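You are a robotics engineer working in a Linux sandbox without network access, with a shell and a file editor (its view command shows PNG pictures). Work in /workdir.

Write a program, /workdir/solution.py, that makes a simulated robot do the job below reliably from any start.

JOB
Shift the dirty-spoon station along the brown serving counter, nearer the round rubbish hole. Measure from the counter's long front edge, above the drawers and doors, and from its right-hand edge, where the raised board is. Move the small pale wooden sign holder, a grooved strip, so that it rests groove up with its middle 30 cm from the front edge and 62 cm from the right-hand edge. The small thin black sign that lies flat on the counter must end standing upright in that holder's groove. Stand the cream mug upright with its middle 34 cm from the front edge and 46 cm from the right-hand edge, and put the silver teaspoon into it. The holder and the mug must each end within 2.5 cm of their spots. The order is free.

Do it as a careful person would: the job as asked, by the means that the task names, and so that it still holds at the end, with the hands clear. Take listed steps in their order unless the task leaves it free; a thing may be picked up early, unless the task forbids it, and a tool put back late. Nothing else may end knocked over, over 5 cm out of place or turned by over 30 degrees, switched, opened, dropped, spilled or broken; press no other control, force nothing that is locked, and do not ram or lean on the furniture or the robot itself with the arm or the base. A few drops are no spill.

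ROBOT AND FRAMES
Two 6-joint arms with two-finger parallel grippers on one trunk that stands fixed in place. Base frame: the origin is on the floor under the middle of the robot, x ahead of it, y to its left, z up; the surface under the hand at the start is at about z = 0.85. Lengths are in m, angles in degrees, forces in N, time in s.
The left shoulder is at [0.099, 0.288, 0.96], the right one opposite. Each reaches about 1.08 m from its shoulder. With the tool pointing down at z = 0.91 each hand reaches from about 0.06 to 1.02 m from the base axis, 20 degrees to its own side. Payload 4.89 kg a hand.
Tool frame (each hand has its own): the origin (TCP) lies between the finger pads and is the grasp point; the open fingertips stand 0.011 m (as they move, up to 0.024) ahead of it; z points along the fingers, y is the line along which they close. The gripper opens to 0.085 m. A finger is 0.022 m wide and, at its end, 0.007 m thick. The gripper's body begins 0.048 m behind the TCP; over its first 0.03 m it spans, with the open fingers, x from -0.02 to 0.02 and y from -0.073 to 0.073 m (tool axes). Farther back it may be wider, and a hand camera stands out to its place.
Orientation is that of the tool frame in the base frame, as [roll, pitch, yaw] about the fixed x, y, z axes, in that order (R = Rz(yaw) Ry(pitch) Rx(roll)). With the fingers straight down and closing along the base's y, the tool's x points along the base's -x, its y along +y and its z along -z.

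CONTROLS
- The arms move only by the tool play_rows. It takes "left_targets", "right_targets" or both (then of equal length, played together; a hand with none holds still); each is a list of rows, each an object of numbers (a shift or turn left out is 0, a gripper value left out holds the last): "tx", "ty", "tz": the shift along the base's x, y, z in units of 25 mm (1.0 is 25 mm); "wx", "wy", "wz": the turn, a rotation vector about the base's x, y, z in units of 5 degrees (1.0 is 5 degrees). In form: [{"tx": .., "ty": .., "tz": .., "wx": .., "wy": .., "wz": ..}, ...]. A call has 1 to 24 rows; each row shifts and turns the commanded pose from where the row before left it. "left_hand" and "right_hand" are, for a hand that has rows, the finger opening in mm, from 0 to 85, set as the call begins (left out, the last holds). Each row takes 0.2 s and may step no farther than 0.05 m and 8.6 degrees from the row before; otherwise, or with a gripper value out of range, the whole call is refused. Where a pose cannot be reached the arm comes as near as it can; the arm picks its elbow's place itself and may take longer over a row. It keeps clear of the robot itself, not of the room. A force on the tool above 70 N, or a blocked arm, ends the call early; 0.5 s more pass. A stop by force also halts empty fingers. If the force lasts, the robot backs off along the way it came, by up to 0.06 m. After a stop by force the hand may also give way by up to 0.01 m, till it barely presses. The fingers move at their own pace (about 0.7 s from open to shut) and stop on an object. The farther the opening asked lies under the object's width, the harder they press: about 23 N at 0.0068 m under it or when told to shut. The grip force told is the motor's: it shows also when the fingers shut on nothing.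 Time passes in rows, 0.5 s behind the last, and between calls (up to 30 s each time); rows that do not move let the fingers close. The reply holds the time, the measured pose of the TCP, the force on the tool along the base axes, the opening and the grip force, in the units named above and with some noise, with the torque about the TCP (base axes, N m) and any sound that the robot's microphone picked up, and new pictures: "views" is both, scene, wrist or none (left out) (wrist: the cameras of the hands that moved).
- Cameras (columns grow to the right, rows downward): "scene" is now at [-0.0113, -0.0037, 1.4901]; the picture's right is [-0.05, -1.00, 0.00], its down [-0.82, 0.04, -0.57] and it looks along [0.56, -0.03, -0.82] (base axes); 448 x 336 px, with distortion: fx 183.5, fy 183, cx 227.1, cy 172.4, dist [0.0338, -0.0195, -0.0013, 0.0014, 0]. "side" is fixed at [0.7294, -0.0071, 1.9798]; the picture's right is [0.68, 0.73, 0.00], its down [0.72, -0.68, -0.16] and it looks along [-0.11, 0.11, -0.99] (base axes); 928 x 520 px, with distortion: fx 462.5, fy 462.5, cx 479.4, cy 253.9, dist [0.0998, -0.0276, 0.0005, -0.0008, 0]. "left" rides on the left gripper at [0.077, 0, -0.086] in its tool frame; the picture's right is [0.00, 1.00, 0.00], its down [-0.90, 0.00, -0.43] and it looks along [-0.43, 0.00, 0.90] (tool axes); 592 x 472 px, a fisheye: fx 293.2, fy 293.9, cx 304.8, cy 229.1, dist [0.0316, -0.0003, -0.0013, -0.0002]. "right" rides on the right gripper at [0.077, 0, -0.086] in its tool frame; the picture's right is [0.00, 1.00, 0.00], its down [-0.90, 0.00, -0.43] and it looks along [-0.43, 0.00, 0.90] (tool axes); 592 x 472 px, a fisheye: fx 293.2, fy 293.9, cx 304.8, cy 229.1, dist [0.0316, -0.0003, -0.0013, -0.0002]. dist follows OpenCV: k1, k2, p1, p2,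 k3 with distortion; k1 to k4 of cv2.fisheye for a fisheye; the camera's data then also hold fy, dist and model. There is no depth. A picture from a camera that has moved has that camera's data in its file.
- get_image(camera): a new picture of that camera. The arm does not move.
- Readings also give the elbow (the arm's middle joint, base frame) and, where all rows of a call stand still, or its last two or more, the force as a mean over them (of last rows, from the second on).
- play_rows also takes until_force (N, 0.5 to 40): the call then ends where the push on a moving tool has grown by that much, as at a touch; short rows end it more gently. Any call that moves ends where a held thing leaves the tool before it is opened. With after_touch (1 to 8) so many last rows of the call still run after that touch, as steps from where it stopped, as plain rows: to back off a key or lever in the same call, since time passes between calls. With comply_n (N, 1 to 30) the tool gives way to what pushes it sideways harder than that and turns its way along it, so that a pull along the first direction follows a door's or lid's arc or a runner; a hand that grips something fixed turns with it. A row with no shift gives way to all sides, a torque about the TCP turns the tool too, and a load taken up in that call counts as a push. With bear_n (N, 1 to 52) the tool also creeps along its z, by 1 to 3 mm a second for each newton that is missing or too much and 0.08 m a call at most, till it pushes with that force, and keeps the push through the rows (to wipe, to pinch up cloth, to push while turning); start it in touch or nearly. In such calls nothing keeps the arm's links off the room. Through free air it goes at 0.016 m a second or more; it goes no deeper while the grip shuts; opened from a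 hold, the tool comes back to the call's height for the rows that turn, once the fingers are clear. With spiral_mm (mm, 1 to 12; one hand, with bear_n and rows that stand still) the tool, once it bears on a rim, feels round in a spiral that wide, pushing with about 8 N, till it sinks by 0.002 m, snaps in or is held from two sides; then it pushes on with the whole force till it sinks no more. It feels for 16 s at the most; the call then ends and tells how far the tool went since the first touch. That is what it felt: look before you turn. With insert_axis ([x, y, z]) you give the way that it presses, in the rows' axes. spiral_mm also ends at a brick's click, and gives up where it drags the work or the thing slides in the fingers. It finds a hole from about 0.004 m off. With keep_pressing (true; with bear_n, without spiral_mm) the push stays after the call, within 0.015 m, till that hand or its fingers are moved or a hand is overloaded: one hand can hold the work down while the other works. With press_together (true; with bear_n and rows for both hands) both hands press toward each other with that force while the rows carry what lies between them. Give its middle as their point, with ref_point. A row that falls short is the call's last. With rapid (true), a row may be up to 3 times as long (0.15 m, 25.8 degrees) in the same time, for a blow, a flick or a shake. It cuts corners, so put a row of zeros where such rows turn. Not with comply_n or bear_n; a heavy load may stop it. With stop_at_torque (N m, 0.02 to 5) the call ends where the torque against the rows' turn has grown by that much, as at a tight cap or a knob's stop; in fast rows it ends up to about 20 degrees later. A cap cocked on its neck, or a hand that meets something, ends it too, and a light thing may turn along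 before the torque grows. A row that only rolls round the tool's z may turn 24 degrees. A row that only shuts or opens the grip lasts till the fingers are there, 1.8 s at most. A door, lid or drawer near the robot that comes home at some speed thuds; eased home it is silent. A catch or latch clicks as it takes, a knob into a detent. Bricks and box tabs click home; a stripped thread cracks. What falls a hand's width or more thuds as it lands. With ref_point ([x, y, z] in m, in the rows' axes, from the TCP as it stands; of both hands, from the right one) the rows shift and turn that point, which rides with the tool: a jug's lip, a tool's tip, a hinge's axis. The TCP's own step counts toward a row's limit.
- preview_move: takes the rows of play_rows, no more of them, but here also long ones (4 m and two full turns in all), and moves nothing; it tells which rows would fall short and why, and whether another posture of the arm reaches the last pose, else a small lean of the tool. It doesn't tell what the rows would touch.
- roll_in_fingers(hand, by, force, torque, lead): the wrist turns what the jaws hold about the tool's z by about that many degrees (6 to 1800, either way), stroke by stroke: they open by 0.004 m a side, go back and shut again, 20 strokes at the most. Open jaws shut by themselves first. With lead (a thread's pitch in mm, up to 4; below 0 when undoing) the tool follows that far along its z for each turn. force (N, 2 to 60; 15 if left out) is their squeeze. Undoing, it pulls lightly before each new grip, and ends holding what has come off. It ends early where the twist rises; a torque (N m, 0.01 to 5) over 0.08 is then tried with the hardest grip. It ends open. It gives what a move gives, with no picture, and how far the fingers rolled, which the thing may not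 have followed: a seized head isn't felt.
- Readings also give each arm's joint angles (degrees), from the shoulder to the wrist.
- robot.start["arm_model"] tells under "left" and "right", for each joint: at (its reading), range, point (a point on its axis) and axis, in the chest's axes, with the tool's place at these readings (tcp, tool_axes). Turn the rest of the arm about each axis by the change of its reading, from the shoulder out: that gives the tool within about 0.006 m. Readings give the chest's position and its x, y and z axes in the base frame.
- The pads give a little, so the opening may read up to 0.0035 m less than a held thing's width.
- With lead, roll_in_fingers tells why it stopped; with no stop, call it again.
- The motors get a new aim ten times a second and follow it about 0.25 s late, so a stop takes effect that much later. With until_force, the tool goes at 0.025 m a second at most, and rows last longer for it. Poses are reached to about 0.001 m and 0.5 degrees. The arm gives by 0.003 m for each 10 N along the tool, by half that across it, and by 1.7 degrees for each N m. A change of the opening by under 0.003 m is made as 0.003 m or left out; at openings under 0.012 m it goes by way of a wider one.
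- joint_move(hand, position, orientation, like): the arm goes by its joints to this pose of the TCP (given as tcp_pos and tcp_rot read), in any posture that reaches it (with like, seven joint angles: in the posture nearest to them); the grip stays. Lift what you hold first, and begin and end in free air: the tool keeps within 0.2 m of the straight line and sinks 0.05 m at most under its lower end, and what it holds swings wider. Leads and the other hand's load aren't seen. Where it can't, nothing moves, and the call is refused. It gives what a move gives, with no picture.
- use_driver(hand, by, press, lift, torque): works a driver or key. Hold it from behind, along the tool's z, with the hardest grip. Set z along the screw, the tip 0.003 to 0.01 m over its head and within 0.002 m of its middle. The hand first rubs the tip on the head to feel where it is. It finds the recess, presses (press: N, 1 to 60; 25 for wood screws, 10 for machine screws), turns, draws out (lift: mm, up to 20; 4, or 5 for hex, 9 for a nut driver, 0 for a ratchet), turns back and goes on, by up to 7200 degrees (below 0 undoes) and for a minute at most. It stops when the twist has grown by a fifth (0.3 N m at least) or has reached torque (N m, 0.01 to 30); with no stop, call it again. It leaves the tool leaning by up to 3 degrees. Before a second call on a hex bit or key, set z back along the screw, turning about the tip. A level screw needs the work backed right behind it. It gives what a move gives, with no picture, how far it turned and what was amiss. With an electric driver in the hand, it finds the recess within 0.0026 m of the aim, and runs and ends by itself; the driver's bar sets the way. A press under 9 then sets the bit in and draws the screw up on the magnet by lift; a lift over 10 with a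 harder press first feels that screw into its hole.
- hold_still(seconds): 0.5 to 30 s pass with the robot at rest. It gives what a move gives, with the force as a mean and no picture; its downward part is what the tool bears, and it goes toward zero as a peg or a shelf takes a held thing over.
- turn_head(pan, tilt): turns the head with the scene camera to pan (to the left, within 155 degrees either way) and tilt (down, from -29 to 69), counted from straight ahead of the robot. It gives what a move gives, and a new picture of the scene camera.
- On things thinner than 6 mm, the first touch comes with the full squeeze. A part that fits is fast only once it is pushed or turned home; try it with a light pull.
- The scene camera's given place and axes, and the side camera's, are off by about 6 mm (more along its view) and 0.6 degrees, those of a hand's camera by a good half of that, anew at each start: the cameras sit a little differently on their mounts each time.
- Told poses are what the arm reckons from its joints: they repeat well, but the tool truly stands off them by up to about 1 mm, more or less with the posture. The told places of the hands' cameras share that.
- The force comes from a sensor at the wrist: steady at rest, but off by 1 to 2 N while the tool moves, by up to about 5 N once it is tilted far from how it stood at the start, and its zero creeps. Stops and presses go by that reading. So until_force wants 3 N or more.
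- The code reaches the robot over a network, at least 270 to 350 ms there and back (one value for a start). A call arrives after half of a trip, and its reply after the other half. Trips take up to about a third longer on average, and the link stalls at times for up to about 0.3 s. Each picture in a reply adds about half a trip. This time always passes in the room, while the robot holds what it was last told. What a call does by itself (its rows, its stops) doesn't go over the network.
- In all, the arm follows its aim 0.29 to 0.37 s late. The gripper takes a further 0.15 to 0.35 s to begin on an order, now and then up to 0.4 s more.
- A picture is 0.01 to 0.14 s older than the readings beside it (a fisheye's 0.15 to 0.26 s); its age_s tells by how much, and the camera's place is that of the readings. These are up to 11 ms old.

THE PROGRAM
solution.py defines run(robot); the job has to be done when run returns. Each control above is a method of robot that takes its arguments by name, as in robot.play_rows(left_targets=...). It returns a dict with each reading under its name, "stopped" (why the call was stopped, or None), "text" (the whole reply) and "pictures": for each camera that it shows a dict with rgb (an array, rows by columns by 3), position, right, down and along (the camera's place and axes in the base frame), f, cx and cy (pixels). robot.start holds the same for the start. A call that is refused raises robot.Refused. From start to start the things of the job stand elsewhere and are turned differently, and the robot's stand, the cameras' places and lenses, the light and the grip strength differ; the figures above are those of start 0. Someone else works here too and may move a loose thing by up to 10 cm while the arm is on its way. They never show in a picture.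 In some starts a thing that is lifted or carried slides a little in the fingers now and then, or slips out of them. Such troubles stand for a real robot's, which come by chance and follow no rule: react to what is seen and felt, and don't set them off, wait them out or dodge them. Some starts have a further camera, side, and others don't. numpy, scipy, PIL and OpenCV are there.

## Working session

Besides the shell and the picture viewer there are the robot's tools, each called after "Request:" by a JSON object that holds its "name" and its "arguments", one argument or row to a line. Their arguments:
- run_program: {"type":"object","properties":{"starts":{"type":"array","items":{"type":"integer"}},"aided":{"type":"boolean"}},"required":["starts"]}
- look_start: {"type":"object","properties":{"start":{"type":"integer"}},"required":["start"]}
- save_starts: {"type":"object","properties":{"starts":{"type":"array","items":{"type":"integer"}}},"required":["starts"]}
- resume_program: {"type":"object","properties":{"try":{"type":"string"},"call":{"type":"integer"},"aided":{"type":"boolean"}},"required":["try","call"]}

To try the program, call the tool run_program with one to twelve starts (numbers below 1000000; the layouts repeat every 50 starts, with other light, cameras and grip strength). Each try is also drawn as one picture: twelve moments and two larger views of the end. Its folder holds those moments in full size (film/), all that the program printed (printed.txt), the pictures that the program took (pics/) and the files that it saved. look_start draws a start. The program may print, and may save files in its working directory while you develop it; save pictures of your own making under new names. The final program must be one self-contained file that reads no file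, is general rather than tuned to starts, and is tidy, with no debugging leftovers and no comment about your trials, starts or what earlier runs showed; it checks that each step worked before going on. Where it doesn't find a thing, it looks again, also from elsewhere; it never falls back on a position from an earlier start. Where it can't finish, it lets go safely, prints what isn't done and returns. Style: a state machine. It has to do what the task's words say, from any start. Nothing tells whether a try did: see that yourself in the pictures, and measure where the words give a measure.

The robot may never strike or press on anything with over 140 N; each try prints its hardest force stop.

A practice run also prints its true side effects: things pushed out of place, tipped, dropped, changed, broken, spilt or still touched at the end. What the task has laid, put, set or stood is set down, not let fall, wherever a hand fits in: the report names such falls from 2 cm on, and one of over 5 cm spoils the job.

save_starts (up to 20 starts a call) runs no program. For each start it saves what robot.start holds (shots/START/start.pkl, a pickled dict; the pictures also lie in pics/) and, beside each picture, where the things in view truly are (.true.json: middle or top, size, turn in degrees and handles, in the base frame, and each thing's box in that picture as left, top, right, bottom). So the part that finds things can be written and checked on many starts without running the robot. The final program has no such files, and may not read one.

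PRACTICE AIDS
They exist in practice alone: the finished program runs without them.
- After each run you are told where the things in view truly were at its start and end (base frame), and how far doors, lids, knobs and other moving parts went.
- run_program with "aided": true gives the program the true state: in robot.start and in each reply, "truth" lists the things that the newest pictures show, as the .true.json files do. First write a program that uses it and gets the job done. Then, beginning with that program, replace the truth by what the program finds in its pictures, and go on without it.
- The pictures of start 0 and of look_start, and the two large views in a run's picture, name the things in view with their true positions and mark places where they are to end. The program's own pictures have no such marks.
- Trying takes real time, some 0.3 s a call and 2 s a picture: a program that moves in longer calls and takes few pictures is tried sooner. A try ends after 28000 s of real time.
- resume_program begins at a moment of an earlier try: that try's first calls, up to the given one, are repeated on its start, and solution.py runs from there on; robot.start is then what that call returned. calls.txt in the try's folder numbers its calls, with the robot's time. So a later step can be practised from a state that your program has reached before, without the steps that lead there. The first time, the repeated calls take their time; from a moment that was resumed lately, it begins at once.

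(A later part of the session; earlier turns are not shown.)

```bash
cd /workdir/dev; cat p4_job.py
```

```text
# ------------------------------------------------------------------- the job

Carry = namedtuple("Carry", "hand grasp release target")
Scoop = namedtuple("Scoop", "hand from_right side")


class Job:
    """The state machine.  Each state is a method that returns the next state."""

    ATTEMPTS = 7
    AIR = 0.135            # above this height over the counter the hands move freely
    LIFT = 0.028           # height at which things are carried
    OVERHANG = 0.027       # of the sign's crest over the front edge
    SCOOP_PITCH = 35.0     # of the fingers, below level, when they take the sign
    SCOOP_GAP = 0.040
    SIGN_BITE = 0.025      # how far the pads reach onto the sign
    SIGN_LEAN = 5.0        # the sign enters the groove with one corner first
    SIGN_HOVER = 0.019     # of that corner over the holder, before it is lowered
    SPOON_BITE = 0.027     # of the grasp, from the end of the handle
    SPOON_LEAN = 65.0      # of the hand when it lets go of the spoon
    FOOT = np.array([0.0, 0.0, TIP + SIGN_HEIGHT - SIGN_BITE])    # middle of the held sign's lower edge, in the tool frame

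    def __init__(self, robot):
        self.robot = robot
        self.hands = [Hand(robot, "right"), Hand(robot, "left")]
        self.hand = None
        self.overviews = [View(robot.start["pictures"]["scene"]), *(hand.last_view for hand in self.hands)]
        self.counter, self.top = None, NOMINAL_TOP
        self.seen = {}             # latest place of each thing that rests on the counter
        self.doubted = {}          # places that a close view did not bear out
        self.spoon_lean = None     # bearing of the spoon's handle while it is in the mug
        self.spoon_grasp = None    # tool pose with which the held spoon was taken
        self.fallen = None         # middle of a sign that lies on or against the holder
        self.sign_stands = False
        self.sign_seated = False
        self.face_up = False       # of the sign, as it lies
        self.scoop = None
        self.undone = [MUG, SPOON, HOLDER, SIGN]
        self.attempts, self.troubles = Counter(), Counter()

    def run(self):
        after_trouble = {self.find_counter: self.find_counter, self.measure_edges: self.find_counter,
                         self.take_stock: self.check_mug,
                         self.check_mug: self.check_mug, self.move_mug: self.check_mug,
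                         self.check_spoon: self.check_mug, self.take_spoon: self.check_spoon,
                         self.shift_spoon: self.check_spoon, self.put_spoon: self.check_mug,
                         self.check_holder: self.check_holder, self.move_holder: self.check_holder,
                         self.slide_sign: self.check_holder, self.take_sign: self.check_sign,
                         self.stand_sign: self.check_holder, self.pull_sign: self.check_holder,
                         self.drag_sign: self.check_holder, self.finish: None}
        state = self.find_counter
        while state is not None:
            try:
                state = state()
            except (Trouble, self.robot.Refused) as trouble:
                print(f"{state.__name__}: {trouble}")
                self.troubles[state] += 1
                self.recover()
                state = after_trouble[state] if self.troubles[state] <= self.ATTEMPTS else self.finish
        for thing in self.undone:
            print(f"Not done: the {thing} is not {GOALS[thing]}.")
        if not self.undone:
            print("Done: the mug and the holder are on their spots, with the spoon and the sign in them.")

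    # ---- states that look

    def find_counter(self):
        """Find the counter in the first pictures; after a failure, also with the head turned and the arms aside."""
        failures = sum(self.troubles.values())
        if failures:
            for hand in self.hands:
                self.stand_aside(hand)
            self.hand = None
            reply = self.robot.turn_head(pan=20.0 * (failures // 2) * (-1) ** failures, tilt=45.0)
            self.overviews.append(View(reply["pictures"]["scene"]))
        self.counter = rough_counter(self.overviews, self.top)
        return self.measure_edges

    def measure_edges(self):
        """Measure the counter's front and right-hand edges with a hand camera."""
        views = [self.look_at(self.counter.point(0.1, from_right), 0.33, self.counter.yaw + 180.0)
                 for from_right in (0.9, 0.6, 0.27)]
        self.overviews += views
        self.counter = measure_counter(views, self.counter)
        return self.take_stock

    def take_stock(self):
        """Go along the counter until all four things have been seen."""
        for point in self.sweep():
            view = self.look_at(point, 0.36)
            for thing in set(LOOKS) - set(self.seen):
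                self.sight(thing, view, point, 0.22)
            if len(self.seen) == len(LOOKS):
                break
        return self.check_mug

    def check_mug(self):
        last = self.seen.get(MUG)
        mug = self.locate(MUG)
        if self.spoon_lean is not None and last is not None and apart(mug.at, last.at) < 0.01:
            self.seen[MUG] = Place(mug.at, last.yaw)    # the spoon's handle could be taken for the mug's
        return self.judge(MUG, self.on_spot(MUG), self.move_mug, self.check_spoon)

    def check_spoon(self):
        self.spoon_lean = None
        for swing in () if SPOON in self.seen else (0.0, 35.0, -35.0):
            plainness, lean = spoon_in_mug(self.look_over(MUG, self.seen[MUG].at, swing), self.seen[MUG])
            if plainness > 0.5:
                self.spoon_lean = lean
                break
        return self.judge(SPOON, self.spoon_lean is not None, self.take_spoon, self.check_holder)

    def check_holder(self):
        """The holder is measured bare; once the sign is in it, the sign shows whether it has stayed."""
        if self.scoop is not None:
            self.inspect_groove()
            if self.fallen is not None:
                return self.judge(SIGN, False, self.drag_sign, self.finish)
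        if not self.sign_stands:
            self.locate(HOLDER)
        remedy = self.pull_sign if self.sign_stands else self.move_holder
        return self.judge(HOLDER, self.on_spot(HOLDER), remedy, self.check_sign)

    def check_sign(self):
        remedy = self.pull_sign if self.sign_stands else self.slide_sign
        return self.judge(SIGN, self.sign_stands and self.sign_seated, remedy, self.finish)

    def judge(self, thing, is_done, remedy, onward):
        """Record what a check found, and choose between mending it and going on."""
        self.undone = [other for other in self.undone if other != thing] + ([] if is_done else [thing])
        self.attempts[thing] += not is_done
        return onward if is_done or self.attempts[thing] > self.ATTEMPTS else remedy

    # ---- states that handle things

    def move_mug(self):
        self.carry(MUG, self.mug_grasps, opening=0.036, gaps=(0.002, 0.014), hover=0.045, lift=self.LIFT)
        return self.check_mug

    def move_holder(self):
        self.carry(HOLDER, self.holder_grasps, opening=0.048, gaps=(0.020, 0.028), hover=0.035, lift=self.LIFT / 2)
        return self.check_holder

    def take_spoon(self):
        """Pinch the end of the spoon's handle, with the bowl on the camera's side."""
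        spoon = self.locate(SPOON)
        for hand, lean, skew in product(self.hands, (0.0, 10.0), (0.0, 5.0, -5.0, 10.0, -10.0)):
            grasp = self.on_handle(spoon, self.SPOON_BITE, skew, lean)
            if self.fits(hand, shifted(grasp, 0.06 * UP), grasp) and self.plan_spoon(hand, lean) is not None:
                self.pinch_spoon(hand, grasp)
                return self.put_spoon
        return self.shift_spoon

    def shift_spoon(self):
        """Lay a spoon that lies awkwardly on a handier place, taking it in whatever way it can be taken."""
        spoon = self.seen[SPOON]
        places = [self.counter.point(0.15, from_right) for from_right in (0.7, 0.6, 0.8)]
        place = max(places, key=lambda at: min(0.16, *(apart(at, self.seen[name].at) for name in self.seen if name != SPOON)))
        for hand, lean, bite, skew, swing in product(self.hands, (0.0, 15.0, -15.0, 30.0, -30.0), (0.055, 0.03, 0.075),
                                                     (0.0, 180.0), (70.0, -70.0)):
            target = Place(place, hand.home_bearing(place) + swing + skew)
            grasp, release = (self.on_handle(at, bite, skew, lean) for at in (spoon, target))
            if all(self.fits(hand, shifted(frame, 0.06 * UP), frame) for frame in (grasp, release)):
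                break
        else:
            raise Trouble("no hand can get at the spoon")
        self.pinch_spoon(hand, grasp)
        self.carry_low(shifted(release, self.LIFT * UP), [(placed(np.linalg.inv(release), place), 0.03)])
        hand.feel(shifted(release, -0.004 * UP))
        hand.open(0.026)
        self.seen[SPOON] = target
        hand.shift(0.05 * UP)
        return self.check_spoon

    def put_spoon(self):
        """Carry the spoon low to the mug, then lower it in bowl first and let go."""
        hand, lean = self.hand, -math.degrees(math.asin(self.spoon_grasp[2, 0]))
        beside, over, poised, inside = self.plan_spoon(hand, lean)
        back = bearing(beside[:3, 0])
        self.carry_low(beside, [(np.array([x, 0.0, TIP]), 0.015) for x in (0.0, 0.05, 0.1)])
        hand.move(hand.raised(hand.pose, self.top + 0.11), step=0.025)
        hand.move(over, step=0.025, angle=6.0)
        self.confirm(MUG)
        hand.move(poised, step=0.02, angle=6.0)
        if hand.feel(inside, step=0.005, force=3.5) and hand.pose[2, 3] > inside[2, 3] + 0.025:
            raise Trouble("the spoon met the mug's rim")
        self.confirm(MUG, from_beside=True)
        hand.open(0.026)
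        self.spoon_lean = back + 180.0
        hand.shift(0.05 * UP + 0.035 * heading(back))
        return self.check_mug

    def slide_sign(self):
        """Slide the flat sign, held by its crest and foot, until the crest overhangs the front edge."""
        sign = self.locate(SIGN)
        self.face_up = shows_text(self.hand.last_view, sign)
        self.scoop = self.plan_scoop(sign)
        target = self.sign_at_edge(self.scoop.from_right)
        for _ in range(5):
            off_edge, aside = np.abs(np.subtract(self.counter.measure(sign.at), self.counter.measure(target.at)))
            if off_edge < 0.004 and aside < 0.012 and abs(wrapped(sign.yaw - target.yaw)) < 5.0:
                return self.take_sign
            self.slide(sign, target)
            sign = self.sight(SIGN, self.hand.view(), self.seen[SIGN].at, 0.05) or self.locate(SIGN)
        raise Trouble("the sign does not follow the fingers")

    def take_sign(self):
        """Get one finger under the overhang, tip the sign up with it, and shut on its faces."""
        hand = self.scoop.hand
        self.use(hand)
        above, before, under, *tipping = self.scoop_poses(self.seen[SIGN], self.scoop.side)
        hand.open(self.SCOOP_GAP)
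        hand.travel(above, self.top + 0.06)
        hand.move(before, step=0.015)
        self.confirm(SIGN)
        if hand.feel(under, step=0.004, force=6.0) or hand.feel(*tipping, step=0.005, force=6.0):
            raise Trouble("a finger met the counter under the sign")
        hand.take(SIGN, 0.001, 0.006)
        del self.seen[SIGN]
        *inward, upright = self.lifting_poses(hand.pose)
        hand.move(*inward, step=0.01)
        hand.move(upright, step=0.02, angle=5.0)
        for about in (90.0, -90.0) if self.face_up else ():
            turning = [upright @ lying(np.zeros(3), about * part) for part in (1, 2)]
            if hand.chain.follow(hand.joints, turning, Chain.RESERVE) is not None:
                hand.move(*turning, angle=6.0)    # so that its text faces the front
                break
        return self.stand_sign

    def stand_sign(self):
        """Lower the sign into the groove, telling by the depth of the touch whether it is in.

        The sign may have slid down in the fingers, so depths count from the highest touch so far.
        """
        hand, corner = self.hand, self.FOOT + [SIGN_WIDTH / 2, 0.0, 0.0]
        rim = self.top + HOLDER_HEIGHT
        for offsets in ((0.0, 0.0007, -0.0007), (0.0, 0.0014, -0.0014), (0.0003, -0.0004, 0.001, -0.001, 0.002, -0.002)):
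            holder = self.sight_groove(rim - self.top + self.SIGN_HOVER)
            back = self.groove_bearing(holder)
            across = heading(back + 90.0)
            for offset in offsets:
                mouth = holder.at + SIGN_WIDTH / 2 * heading(back) + offset * across + (rim - self.top) * UP
                hand.move(tool_pose(mouth + self.SIGN_HOVER * UP, back, self.SIGN_LEAN, corner), step=0.01)
                hand.line_up(corner, mouth, across)
                touched = hand.feel(shifted(hand.pose, -(self.SIGN_HOVER + 0.014) * UP), step=0.0012)
                depth = rim - placed(hand.pose, corner)[2]
                if touched and depth > 0.0035:
                    hand.feel(tool_pose(placed(hand.pose, corner), back, 0.0, corner), step=0.001, angle=0.5)
                    hand.open(0.024)
                    hand.shift(0.045 * UP, step=0.01)
                    self.sign_stands = True
                    return self.check_mug
                rim -= min(depth, 0.0)
                hand.shift((max(depth, 0.0) + self.SIGN_HOVER) * UP, step=0.005)
                if not touched:
                    break
        raise Trouble("the sign does not enter the groove")

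    def drag_sign(self):
        """Draw a sign that lies on or against the holder clear of it, under the fingertips."""
        stroke = 0.13 * self.counter.left
        for hand, lean in product(self.by_preference(self.hand), (0.0, 12.0, 22.0)):
            press = tool_pose(self.fallen, hand.home_bearing(self.fallen), lean, (0.011 * np.sign(lean), 0.0, TIP))
            high, above, below = (shifted(press, height * UP) for height in (0.1, 0.04, -0.016))
            if self.fits(hand, high, above, below, shifted(below, stroke), without=HOLDER):
                break
        else:
            raise Trouble("no hand can get at the fallen sign")
        self.use(hand)
        hand.open(0.015)
        hand.travel(high, self.top + self.AIR)
        if hand.feel(above, step=0.004) or not hand.feel(below):
            raise Trouble("the fingertips do not find the sign lying there")
        hand.drag(stroke, force=5.0)
        self.seen[SIGN] = Place(np.array([*hand.pose[:2, 3], self.top]), 0.0)
        hand.shift(0.05 * UP)
        return self.check_holder

    def pull_sign(self):
        """Lift the sign out of a holder that is off its spot or that it sits badly in, and lay it down."""
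        hand, holder = self.scoop.hand, self.seen[HOLDER]
        self.use(hand)
        back = self.counter.yaw + 90.0 * self.scoop.side
        grasp = tool_pose(holder.at + GROOVE_FLOOR * UP, back + wrapped(holder.yaw - back, 180.0), 0.0, self.FOOT)
< truncated lines 285-455 >
...on_lean is not None:
                posts.append((at + 0.05 * heading(self.spoon_lean), 0.018, top + 0.125))
        if HOLDER in self.seen and without != HOLDER:
            at, yaw = self.seen[HOLDER]
            height = GROOVE_FLOOR + SIGN_HEIGHT if self.sign_stands else HOLDER_HEIGHT
            posts += [(at + x * heading(yaw), 0.014, top + height) for x in np.linspace(-0.04, 0.04, 5)]
        return posts + [(self.counter.point(FOOD_DEPTH + 0.1, v), 0.1, top + FOOD_HEIGHT) for v in np.arange(0.45, 1.0, 0.05)]

    def fits(self, hand, *poses, without=None):
        """Whether a hand can pass through the poses, clear of the other things."""
        posts = self.posts(without)
        return all(hand.clearance(frame, posts) > 0.003 for frame in poses) and hand.reaches(*poses)

    def carry_low(self, goal, load):
        """Carry a load, given as discs (tool-frame centre, radius), low along the free front of the counter."""
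        hand, posts = self.hand, self.posts(self.hand.load)
        middle = (hand.pose[:3, 3] + goal[:3, 3]) / 2
        swerves = (0.0,) if apart(hand.pose[:3, 3], goal[:3, 3]) < 0.06 else ()
        depth = self.counter.measure(middle)[0]
        swerves += tuple(lane - depth for lane in (min(depth, 0.29), 0.2, 0.13))
        routes = []
        for swerve, about in product(swerves, (0.0, 180.0)):
            spin = step_between(hand.pose, goal)[1]
            axes = turn(UP, about) @ cv2.Rodrigues(np.radians(spin) / 2)[0] @ hand.pose[:3, :3]
            route = [pose(middle + swerve * self.counter.inward, axes), goal]
            if hand.chain.follow(hand.joints, route) is None:
                continue
            room = 0.015
            for frame in interpolate(hand.pose, route, 0.015, 10.0)[1:]:
                room = min(room, hand.clearance(frame, posts))
                for (point, size), (at, radius, top) in product(load, posts):
                    if top > self.top + self.LIFT - 0.006:
                        room = min(room, apart(placed(frame, point), at) - size - radius)
            routes.append((-room, len(routes), route))
        for lack, _, route in sorted(routes):
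            if lack < 0.0 and hand.previews_well(route):
                return hand.move(*route, step=0.02, angle=5.0)
        hand.move(hand.raised(hand.pose, self.top + 0.2), step=0.02)
        hand.travel(goal, self.top + 0.2)

    # ---- the mug and the holder

    def approach(self, thing, grasp, opening, hover):
        """Bring the open fingers around a thing, checking at the last moment that it is still there."""
        self.hand.open(opening)
        self.hand.travel(shifted(grasp, hover * UP), self.top + self.AIR)
        self.confirm(thing)
        if self.hand.feel(grasp, step=0.004):
            raise Trouble(f"the fingers met something on their way around the {thing}")

    def carry(self, thing, grasps, opening, gaps, hover, lift):
        hand, grasp, release, target = self.plan_carry(thing, grasps)
        self.use(hand)
        self.approach(thing, grasp, opening, hover)
        hand.take(thing, *gaps)
        centre = placed(np.linalg.inv(hand.pose), self.seen[thing].at)
        hand.shift(lift * UP, step=0.007)
        self.seen[thing] = target
        self.carry_low(shifted(release, lift * UP), [(centre, 0.06 if thing == MUG else 0.05)])
        if not hand.feel(shifted(release, -0.012 * UP)):
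            raise Trouble(f"the {thing} found no counter under it")
        hand.open(opening)
        hand.shift(0.05 * UP)

    def plan_carry(self, thing, grasps):
        """The most upright grasp that takes a thing to its spot, or else part of the way there."""
        place, spot = self.seen[thing], self.counter.point(*SPOTS[thing])
        from_right = (self.counter.measure(place.at)[1] + SPOTS[thing][1]) / 2
        stops = [self.counter.point(from_front, from_right + aside)
                 for from_front, aside in product((0.31, 0.25), (0.0, 0.06, -0.06))]
        stops = [stop for stop in stops if apart(stop, spot) < apart(place.at, spot) - 0.1
                 and all(apart(stop, other.at) > 0.12 for name, other in self.seen.items() if name != thing)]
        for target, hand, lean in product([spot, *stops], self.hands, (0.0, 12.0, 22.0)):
            fitting = {}
            for _, grasp, release, yaw in sorted(grasps(hand, place, target, lean), key=lambda option: option[0]):
                for frame in (release, grasp):
                    if frame.tobytes() not in fitting:
                        fitting[frame.tobytes()] = self.fits(hand, shifted(frame, 0.055 * UP), frame, without=thing)
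                    if not fitting[frame.tobytes()]:
                        break
                else:
                    shift = target - middle_of(thing, Place(target, yaw))
                    return Carry(hand, grasp, shifted(release, shift), Place(target + shift, yaw))
        raise Trouble(f"no hand can take the {thing} toward its spot")

    def mug_grasps(self, hand, mug, target, lean):
        """Grasps of the rim, away from the handle and the spoon: (cost, grasp, release, new yaw)."""
        def at_rim(centre, back, side):
            rim = centre + side * (MUG_RADIUS - MUG_WALL / 2) * heading(back + 90.0) + (MUG_HEIGHT - 0.013) * UP
            return tool_pose(rim, back, lean, (0.012 * math.sin(math.radians(lean)), 0.0, 0.008))

        swings = np.arange(-105.0, 106.0, 15.0)
        for side, first in product((1, -1), swings):
            back = hand.home_bearing(mug.at) + first
            azimuth = back + side * 90.0
            if abs(wrapped(azimuth - mug.yaw)) < 55.0:
                continue
            if self.spoon_lean is not None and abs(wrapped(azimuth - self.spoon_lean)) < 85.0:
                continue
            grasp = at_rim(mug.at, back, side)
            for second in swings:
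                new_back = hand.home_bearing(target) + second
                yaw = mug.yaw + new_back - back
                handle_astray = abs(wrapped(yaw - (self.counter.yaw - 120.0)))
                cost = handle_astray + 0.5 * (abs(first) + abs(second))
                yield cost + (500.0 if handle_astray > 75.0 else 0.0), grasp, at_rim(target, new_back, side), yaw

    def holder_grasps(self, hand, holder, target, lean):
        """Grasps across the holder that leave it along the front edge: (cost, grasp, release, new yaw)."""
        held = (0.011 * np.sign(lean), 0.0, TIP)
        for back, new_back in product(holder.yaw + np.array([0.0, 180.0]), self.counter.yaw + np.array([90.0, -90.0])):
            cost = abs(wrapped(back - hand.home_bearing(holder.at))) + abs(wrapped(new_back - back))
            grasp, release = (tool_pose(at + 0.003 * UP + held[0] * heading(side), side, lean, held)
                              for at, side in ((holder.at, back), (target, new_back)))
            yield cost, grasp, release, new_back

    # ---- the spoon

    @staticmethod
    def on_handle(spoon, bite, skew, lean):
        """Tool pose with the fingertips on the counter, astride the spoon at a distance from its handle's end."""
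        point = spoon.at - (SPOON_LENGTH / 2 - bite) * heading(spoon.yaw)
        corner = 0.011 * np.sign(lean)
        return tool_pose(point + corner * heading(spoon.yaw + skew), spoon.yaw + skew, lean, (corner, 0.0, TIP))

    def pinch_spoon(self, hand, grasp):
        self.use(hand)
        self.approach(SPOON, shifted(grasp, 0.004 * UP), opening=0.030, hover=0.018)
        if not hand.feel(shifted(grasp, -0.006 * UP)):
            raise Trouble("the fingertips found no counter beside the spoon")
        hand.shift(0.0006 * UP)
        self.confirm(SPOON)
        hand.take(SPOON, 0.002, 0.016)
        del self.seen[SPOON]
        self.spoon_grasp = grasp
        hand.shift(self.LIFT * UP, step=0.01)

    def plan_spoon(self, hand, lean):
        """Tool poses that hold the spoon beside the mug, over it, poised to enter and inside it, or None."""
        mug, posts = self.seen[MUG].at, self.posts()[1:]
        grasp = self.on_handle(Place(np.zeros(3), 0.0), self.SPOON_BITE, 0.0, lean)
        bowl = placed(np.linalg.inv(grasp), [SPOON_LENGTH / 2, 0.0, 0.004])
        for room, swing in product((0.02, 0.004), (0.0, -15.0, 15.0, -30.0, 30.0, -45.0, 45.0)):
            back = hand.home_bearing(mug) + swing
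            side = heading(back)
            inside = tool_pose(mug + 0.017 * side + (MUG_FLOOR + 0.005) * UP, back, self.SPOON_LEAN + lean / 2, bowl)
            poses = [tool_pose(mug + 0.15 * side + (grasp[2, 3] + self.LIFT) * UP, back, lean),
                     tool_pose(mug + 0.05 * side + 0.115 * UP, back, 35.0 + lean, bowl), shifted(inside, 0.095 * UP), inside]
            if hand.clearance(inside, posts) > room and hand.reaches(*poses):
                return poses
        return None

    # ---- the sign

    def sign_at_edge(self, from_right):
        return Place(self.counter.point(SIGN_HEIGHT / 2 - self.OVERHANG, from_right), self.counter.yaw + 180.0)

    def slide(self, sign, target):
        """Slide the sign to a place at the front edge, turning it well inside the counter."""
        change = wrapped(target.yaw - sign.yaw)
        from_front, from_right = self.counter.measure(sign.at)
        lane = self.counter.point(np.clip(from_front, 0.075, 0.15), from_right)
        for hand, part, flip in product(self.by_preference(self.scoop.hand), (1.0, 0.5), (90.0, -90.0)):
            yaw = sign.yaw + part * change
            stops = [sign, Place(lane, sign.yaw), Place(lane, (sign.yaw + yaw) / 2), Place(lane, yaw)]
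            if part == 1.0:
                stops += [Place(target.at + 0.06 * self.counter.inward, yaw), target]
            stroke = [tool_pose(at, turned + flip, 0.0, (0, 0, OPEN_TIP)) for at, turned in stops]
            if self.fits(hand, shifted(stroke[0], 0.06 * UP), *stroke):
                break
        else:
            raise Trouble("no hand can get at the sign")
        self.use(hand)
        self.approach(SIGN, shifted(stroke[0], 0.006 * UP), opening=0.085, hover=0.012)
        if not hand.feel(shifted(stroke[0], -0.006 * UP)):
            raise Trouble("the fingertips found no counter beside the sign")
        self.confirm(SIGN)
        hand.shift(0.001 * UP)
        hand.take(SIGN, SIGN_HEIGHT - 0.006, SIGN_HEIGHT + 0.003)
        height = (hand.pose[2, 3] + 0.0015 - stroke[0][2, 3]) * UP
        self.seen[SIGN] = stops[-1]
        hand.move(*(shifted(frame, height) for frame in stroke), step=0.012, angle=5.0)
        hand.open(0.085)
        hand.move(shifted(hand.pose, 0.02 * UP), shifted(hand.pose, 0.11 * UP), step=0.025)

    def scoop_poses(self, sign, side):
        """Tool poses that take the lower finger down to, under and up with the sign's crest."""
        inward, pitch = -heading(sign.yaw), math.radians(self.SCOOP_PITCH)
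        ahead = inward * math.cos(pitch) - UP * math.sin(pitch)
        normal = inward * math.sin(pitch) + UP * math.cos(pitch)
        across = side * np.cross(UP, inward)
        crest = sign.at - SIGN_HEIGHT / 2 * inward
        touching = pose(crest + (self.SIGN_BITE - TIP + 0.001) * ahead + self.SCOOP_GAP / 2 * normal,
                        np.column_stack([across, np.cross(ahead, across), ahead]))
        # Shutting the fingers lifts the crest by the last half of their gap.
        rise = pitch - (self.SCOOP_GAP - SIGN_THICKNESS) / 2 / SIGN_HEIGHT + 0.015
        tipping = [shifted(touching, SIGN_HEIGHT * ((1 - math.cos(angle)) * inward + math.sin(angle) * UP))
                   for angle in np.linspace(0.0, rise, 4)]
        return [shifted(touching, 0.05 * UP - 0.032 * inward), shifted(touching, -0.004 * UP - 0.032 * inward),
                shifted(touching, -0.004 * UP), *tipping]

    def plan_scoop(self, sign):
        """The hand, and the nearest place along the front edge, at which the sign can be taken."""
        now = self.counter.measure(sign.at)[1]
        places = [now, *sorted(np.arange(0.3, self.counter.length - 0.07, 0.02), key=lambda v: abs(v - now))]
        holder = self.seen[HOLDER]
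        for hand, from_right, side in product(self.hands, places, (1, -1)):
            if from_right > self.counter.length - 0.06:
                continue
            back = self.counter.yaw + side * 90.0
            over_groove = tool_pose(holder.at + 0.035 * UP, back, 0.0, self.FOOT)
            poses = self.scoop_poses(self.sign_at_edge(from_right), side)
            if hand.reaches(*poses, *self.lifting_poses(poses[-1])) and hand.reaches(over_groove):
                return Scoop(hand, from_right, side)
        raise Trouble("no hand can take the sign at the front edge")

    def lifting_poses(self, gripped):
        """Tool poses that bring the gripped sign in from the edge, and last stand it upright."""
        clear = shifted(gripped, 0.015 * UP + 0.05 * self.counter.inward)
        foot = placed(clear, self.FOOT) + 0.02 * self.counter.inward + 0.01 * UP
        return [shifted(gripped, 0.008 * UP), clear, tool_pose(foot, bearing(gripped[:3, 0]), 0.0, self.FOOT)]

    def carry_sign(self, goal):
        self.carry_low(goal, [(self.FOOT + [x, 0.0, 0.0], 0.012) for x in (-0.04, 0.0, 0.04)])

    def lay_sign(self):
        """Lay the held sign back over the front edge, the way it was taken."""
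        hand, sign = self.hand, self.sign_at_edge(self.scoop.from_right)
        *scooping, gripped = self.scoop_poses(sign, self.scoop.side)
        *inward, upright = self.lifting_poses(gripped)
        hand.shift(max(0.0, self.top + self.LIFT - placed(hand.pose, self.FOOT)[2]) * UP, step=0.005)
        self.carry_sign(upright)
        hand.move(*inward[::-1], step=0.015, angle=5.0)
        hand.feel(gripped)
        hand.open(self.SCOOP_GAP)
        self.seen[SIGN] = sign
        hand.move(*scooping[::-1], step=0.008)

    def groove_bearing(self, holder):
        back = bearing(self.hand.pose[:3, 0])
        return back + wrapped(holder.yaw - back, 180.0)

    def sight_groove(self, height):
        """Hold the sign at a height just in front of the holder, and measure the holder from there."""
        hand = self.hand
        for _ in range(3):
            last = self.seen[HOLDER]
            front = last.at + 0.032 * heading(self.facing(last)) + height * UP
            goal = tool_pose(front, self.groove_bearing(last), 0.0, self.FOOT)
            if apart(goal[:3, 3], hand.pose[:3, 3]) > 0.05:
                self.carry_sign(goal)
            else:
                hand.move(goal, step=0.015)
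            holder = self.sight(HOLDER, hand.view(), last.at, 0.15)
            if holder is None or not (self.on_spot(HOLDER) or self.attempts[HOLDER] > self.ATTEMPTS):
                break
            if apart(holder.at, last.at) < 0.006 and abs(wrapped(holder.yaw - last.yaw, 180.0)) < 4.0:
                return holder
        raise Trouble("the holder is not where the sign was taken")


def run(robot):
    Job(robot).run()
```

```bash
cd /workdir/dev; sed -n 280,460p p4_job.py
```

```text
        """Lift the sign out of a holder that is off its spot or that it sits badly in, and lay it down."""
        hand, holder = self.scoop.hand, self.seen[HOLDER]
        self.use(hand)
        back = self.counter.yaw + 90.0 * self.scoop.side
        grasp = tool_pose(holder.at + GROOVE_FLOOR * UP, back + wrapped(holder.yaw - back, 180.0), 0.0, self.FOOT)
        hand.open(self.SCOOP_GAP)
        hand.travel(shifted(grasp, 0.045 * UP), self.top + self.AIR)
        if hand.feel(grasp, step=0.004):
            raise Trouble("the fingers met something on their way around the sign")
        hand.take(SIGN, 0.001, 0.006)
        self.sign_stands = False
        hand.shift((self.LIFT - GROOVE_FLOOR) * UP, step=0.005)
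        self.lay_sign()
        return self.check_holder

    def finish(self):
        if self.hand is not None:
            self.hand.move(self.hand.raised(self.hand.pose, self.top + 0.18))
        return None

    # ---- getting out of trouble

    def recover(self):
        """Set down whatever the working hand holds, and lift the hand clear."""
        for step in (self.set_down, self.let_go, self.back_off) if self.hand is not None else ():
            try:
                step()
            except (Trouble, self.robot.Refused) as trouble:
                print(f"{step.__name__}: {trouble}")

    def set_down(self):
        hand = self.hand
        if hand.holds(SIGN):
            self.lay_sign()
        elif hand.holds(SPOON):
            hand.travel(shifted(self.spoon_grasp, self.LIFT * UP), self.top + 0.2)

    def let_go(self):
        hand = self.hand
        if hand.load:
            self.seen[hand.load] = Place(np.array([*hand.pose[:2, 3], self.top]), 0.0)
            if hand.holds(hand.load):
                hand.feel(shifted(hand.pose, -0.2 * UP), step=0.003)
                hand.open(max(hand.gap + 0.012, 0.024))

    def back_off(self):
        hand = self.hand
        hand.load = None
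        if hand.pose[2, 3] < self.top + 0.11:
            hand.shift(-0.035 * hand.pose[:3, 2])
        hand.move(hand.raised(hand.pose, self.top + self.AIR), step=0.02)

    # ---- looking

    def variant(self):
        """0, 1 or -1, changing with each trouble, so that a second try is not the same as the first."""
        return (0, 1, -1)[sum(self.troubles.values()) % 3]

    def by_preference(self, first):
        return sorted(self.hands, key=lambda hand: hand is not first)

    def stand_aside(self, hand):
        aside = hand.shoulder + 0.38 * heading(math.copysign(70.0, hand.shoulder[1]))
        aside[2] = self.top + 0.38
        hand.travel(tool_pose(aside, hand.home_bearing(aside)), self.top + 0.25)

    def use(self, hand):
        """Make a hand the working one: the other waits aside, and its camera is measured once."""
        if hand is not self.hand:
            self.stand_aside(next(other for other in self.hands if other is not hand))
            self.hand = hand
        if hand.mount is None:
            self.measure_camera(hand)

    def measure_camera(self, hand):
        """Measure how the hand's camera sits, and the counter's height, from several views of the wood."""
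        from_right = np.clip(self.counter.measure(hand.shoulder)[1], 0.5, 0.8) + 0.06 * self.variant()
        patch = self.counter.point(0.17, from_right)
        views = []
        for swing, distance, lean in ((0, 0.34, 0), (-70, 0.25, 0), (0, 0.25, 25), (70, 0.25, 0)):
            goal = tool_pose(patch, hand.home_bearing(patch) + swing, lean, CAMERA_AT + distance * SIGHT)
            if hand.reaches(goal):
                hand.travel(goal, self.top + self.AIR)
                views.append(hand.view())
        hand.mount, self.top = measure_mount(views, patch)
        self.counter.corner[2] = self.top

    def look_at(self, point, distance, back=None, swing=0.0, lean=0.0):
        """A view of a point from a hand's camera, as nearly in the way asked as reach allows.

        The camera gets farther out when the wrist is turned, or tilted toward the shoulder.
        """
        for tilts, hand in product(((0.0, 12.0), (24.0,), (36.0,)), self.by_preference(self.hand)):
            home = hand.home_bearing(point)
            if back is None:
                sides = home + np.array([swing, swing / 2 + 110.0, swing / 2 - 110.0, 110.0, -110.0])
            else:
                sides = [back, back + wrapped(home - back) / 2]
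            for side, tilt in product(sides, tilts):
                upright = tool_pose(np.zeros(3), side, lean, CAMERA_AT + distance * SIGHT)
                goal = hand.lifted(pose(point, turn(heading(home + 90.0), tilt)) @ upright, self.top + self.AIR)
                if hand.reaches(goal):
                    self.use(hand)
                    route = hand.route(goal, self.top + self.AIR)
                    if route is not None:
                        hand.move(*route)
                        return hand.view()
        raise Trouble("no hand's camera can be brought over the place to look at")

    def look_over(self, thing, at, swing):
        """A close view of a thing from above."""
        point, distance = (at + MUG_HEIGHT * UP, 0.2) if thing == MUG else (at, 0.27)
        return self.look_at(point, distance, swing=swing)

    def sweep(self):
        """Points from which the free strip of the counter can be overlooked."""
        return [self.counter.point(0.23, from_right) for from_right in (0.42, 0.68, 0.94, 1.15)]

    def sight(self, thing, view, centre, radius):
        place = find(thing, view, self.counter, centre, radius)
        if place is not None:
            self.seen[thing] = place
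        return place

    def locate(self, thing):
        """Find a thing: where it was last seen, then all along the counter, from several sides."""
        last, swing = self.seen.pop(thing, None), 30.0 * self.variant()
        hints = [] if last is None else [(last.at, True, turned) for turned in (swing, 30.0 - 2 * swing)]
        hints += [(point, False, turned) for turned in (swing, swing - 35.0) for point in self.sweep()]
        for point, close, turned in hints:
            view = self.look_over(thing, point, turned) if close else self.look_at(point, 0.36, swing=turned)
            place = find(thing, view, self.counter, point, 0.16 if close else 0.28)
            if place is not None and not (close and apart(place.at, point) < 0.03):
                place = find(thing, self.look_over(thing, place.at, turned), self.counter, place.at, 0.12)
            if place is not None:
                self.seen[thing] = place
                return place
        raise Trouble(f"the {thing} is nowhere to be seen")

    def confirm(self, thing, from_beside=False):
        """Check from where the hand is that a thing has not been moved since it was located.

        A doubt that a second look from above has already cleared is not raised again.
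        """
        place, view = self.seen[thing], self.hand.view()
        if mug_ahead(view, place) if from_beside else still_there(thing, view, self.counter, place):
            return
        doubted, self.doubted[thing] = self.doubted.get(thing), place
        if doubted is None or apart(doubted.at, place.at) > 0.004:
            raise Trouble(f"the {thing} is no longer where it was seen")

    def inspect_groove(self):
        """Look at the holder from the front, for a sign that stands in it or lies at it."""
        holder = self.seen[HOLDER]
        view = self.look_at(holder.at, 0.26, self.facing(holder), lean=25.0)
        fit = sign_in_holder(view, holder)
        self.sign_stands, self.sign_seated = fit > 0.25, fit > 0.58
        self.fallen = None if self.sign_stands else dark_patch(view, holder.at + HOLDER_HEIGHT / 2 * UP, 0.1)

    def on_spot(self, thing):
        return apart(middle_of(thing, self.seen[thing]), self.counter.point(*SPOTS[thing])) < SPOT_TOLERANCE[thing]

    def facing(self, holder):
        """Bearing of the holder's long side that is turned to the front edge."""
        outward = self.counter.yaw + 180.0
        return outward + wrapped(holder.yaw + 90.0 - outward, 180.0)

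    # ---- keeping clear

    def posts(self, without=None):
        """Upright posts (centre, radius, top) that enclose the mug, the holder and the food."""
        posts, top = [], self.top
        if MUG in self.seen and without != MUG:
            at, yaw = self.seen[MUG]
            posts += [(at, MUG_RADIUS, top + MUG_HEIGHT), (at + 0.058 * heading(yaw), 0.014, top + 0.08)]
            if self.spoon_lean is not None:
                posts.append((at + 0.05 * heading(self.spoon_lean), 0.018, top + 0.125))
        if HOLDER in self.seen and without != HOLDER:
            at, yaw = self.seen[HOLDER]
            height = GROOVE_FLOOR + SIGN_HEIGHT if self.sign_stands else HOLDER_HEIGHT
            posts += [(at + x * heading(yaw), 0.014, top + height) for x in np.linspace(-0.04, 0.04, 5)]
```

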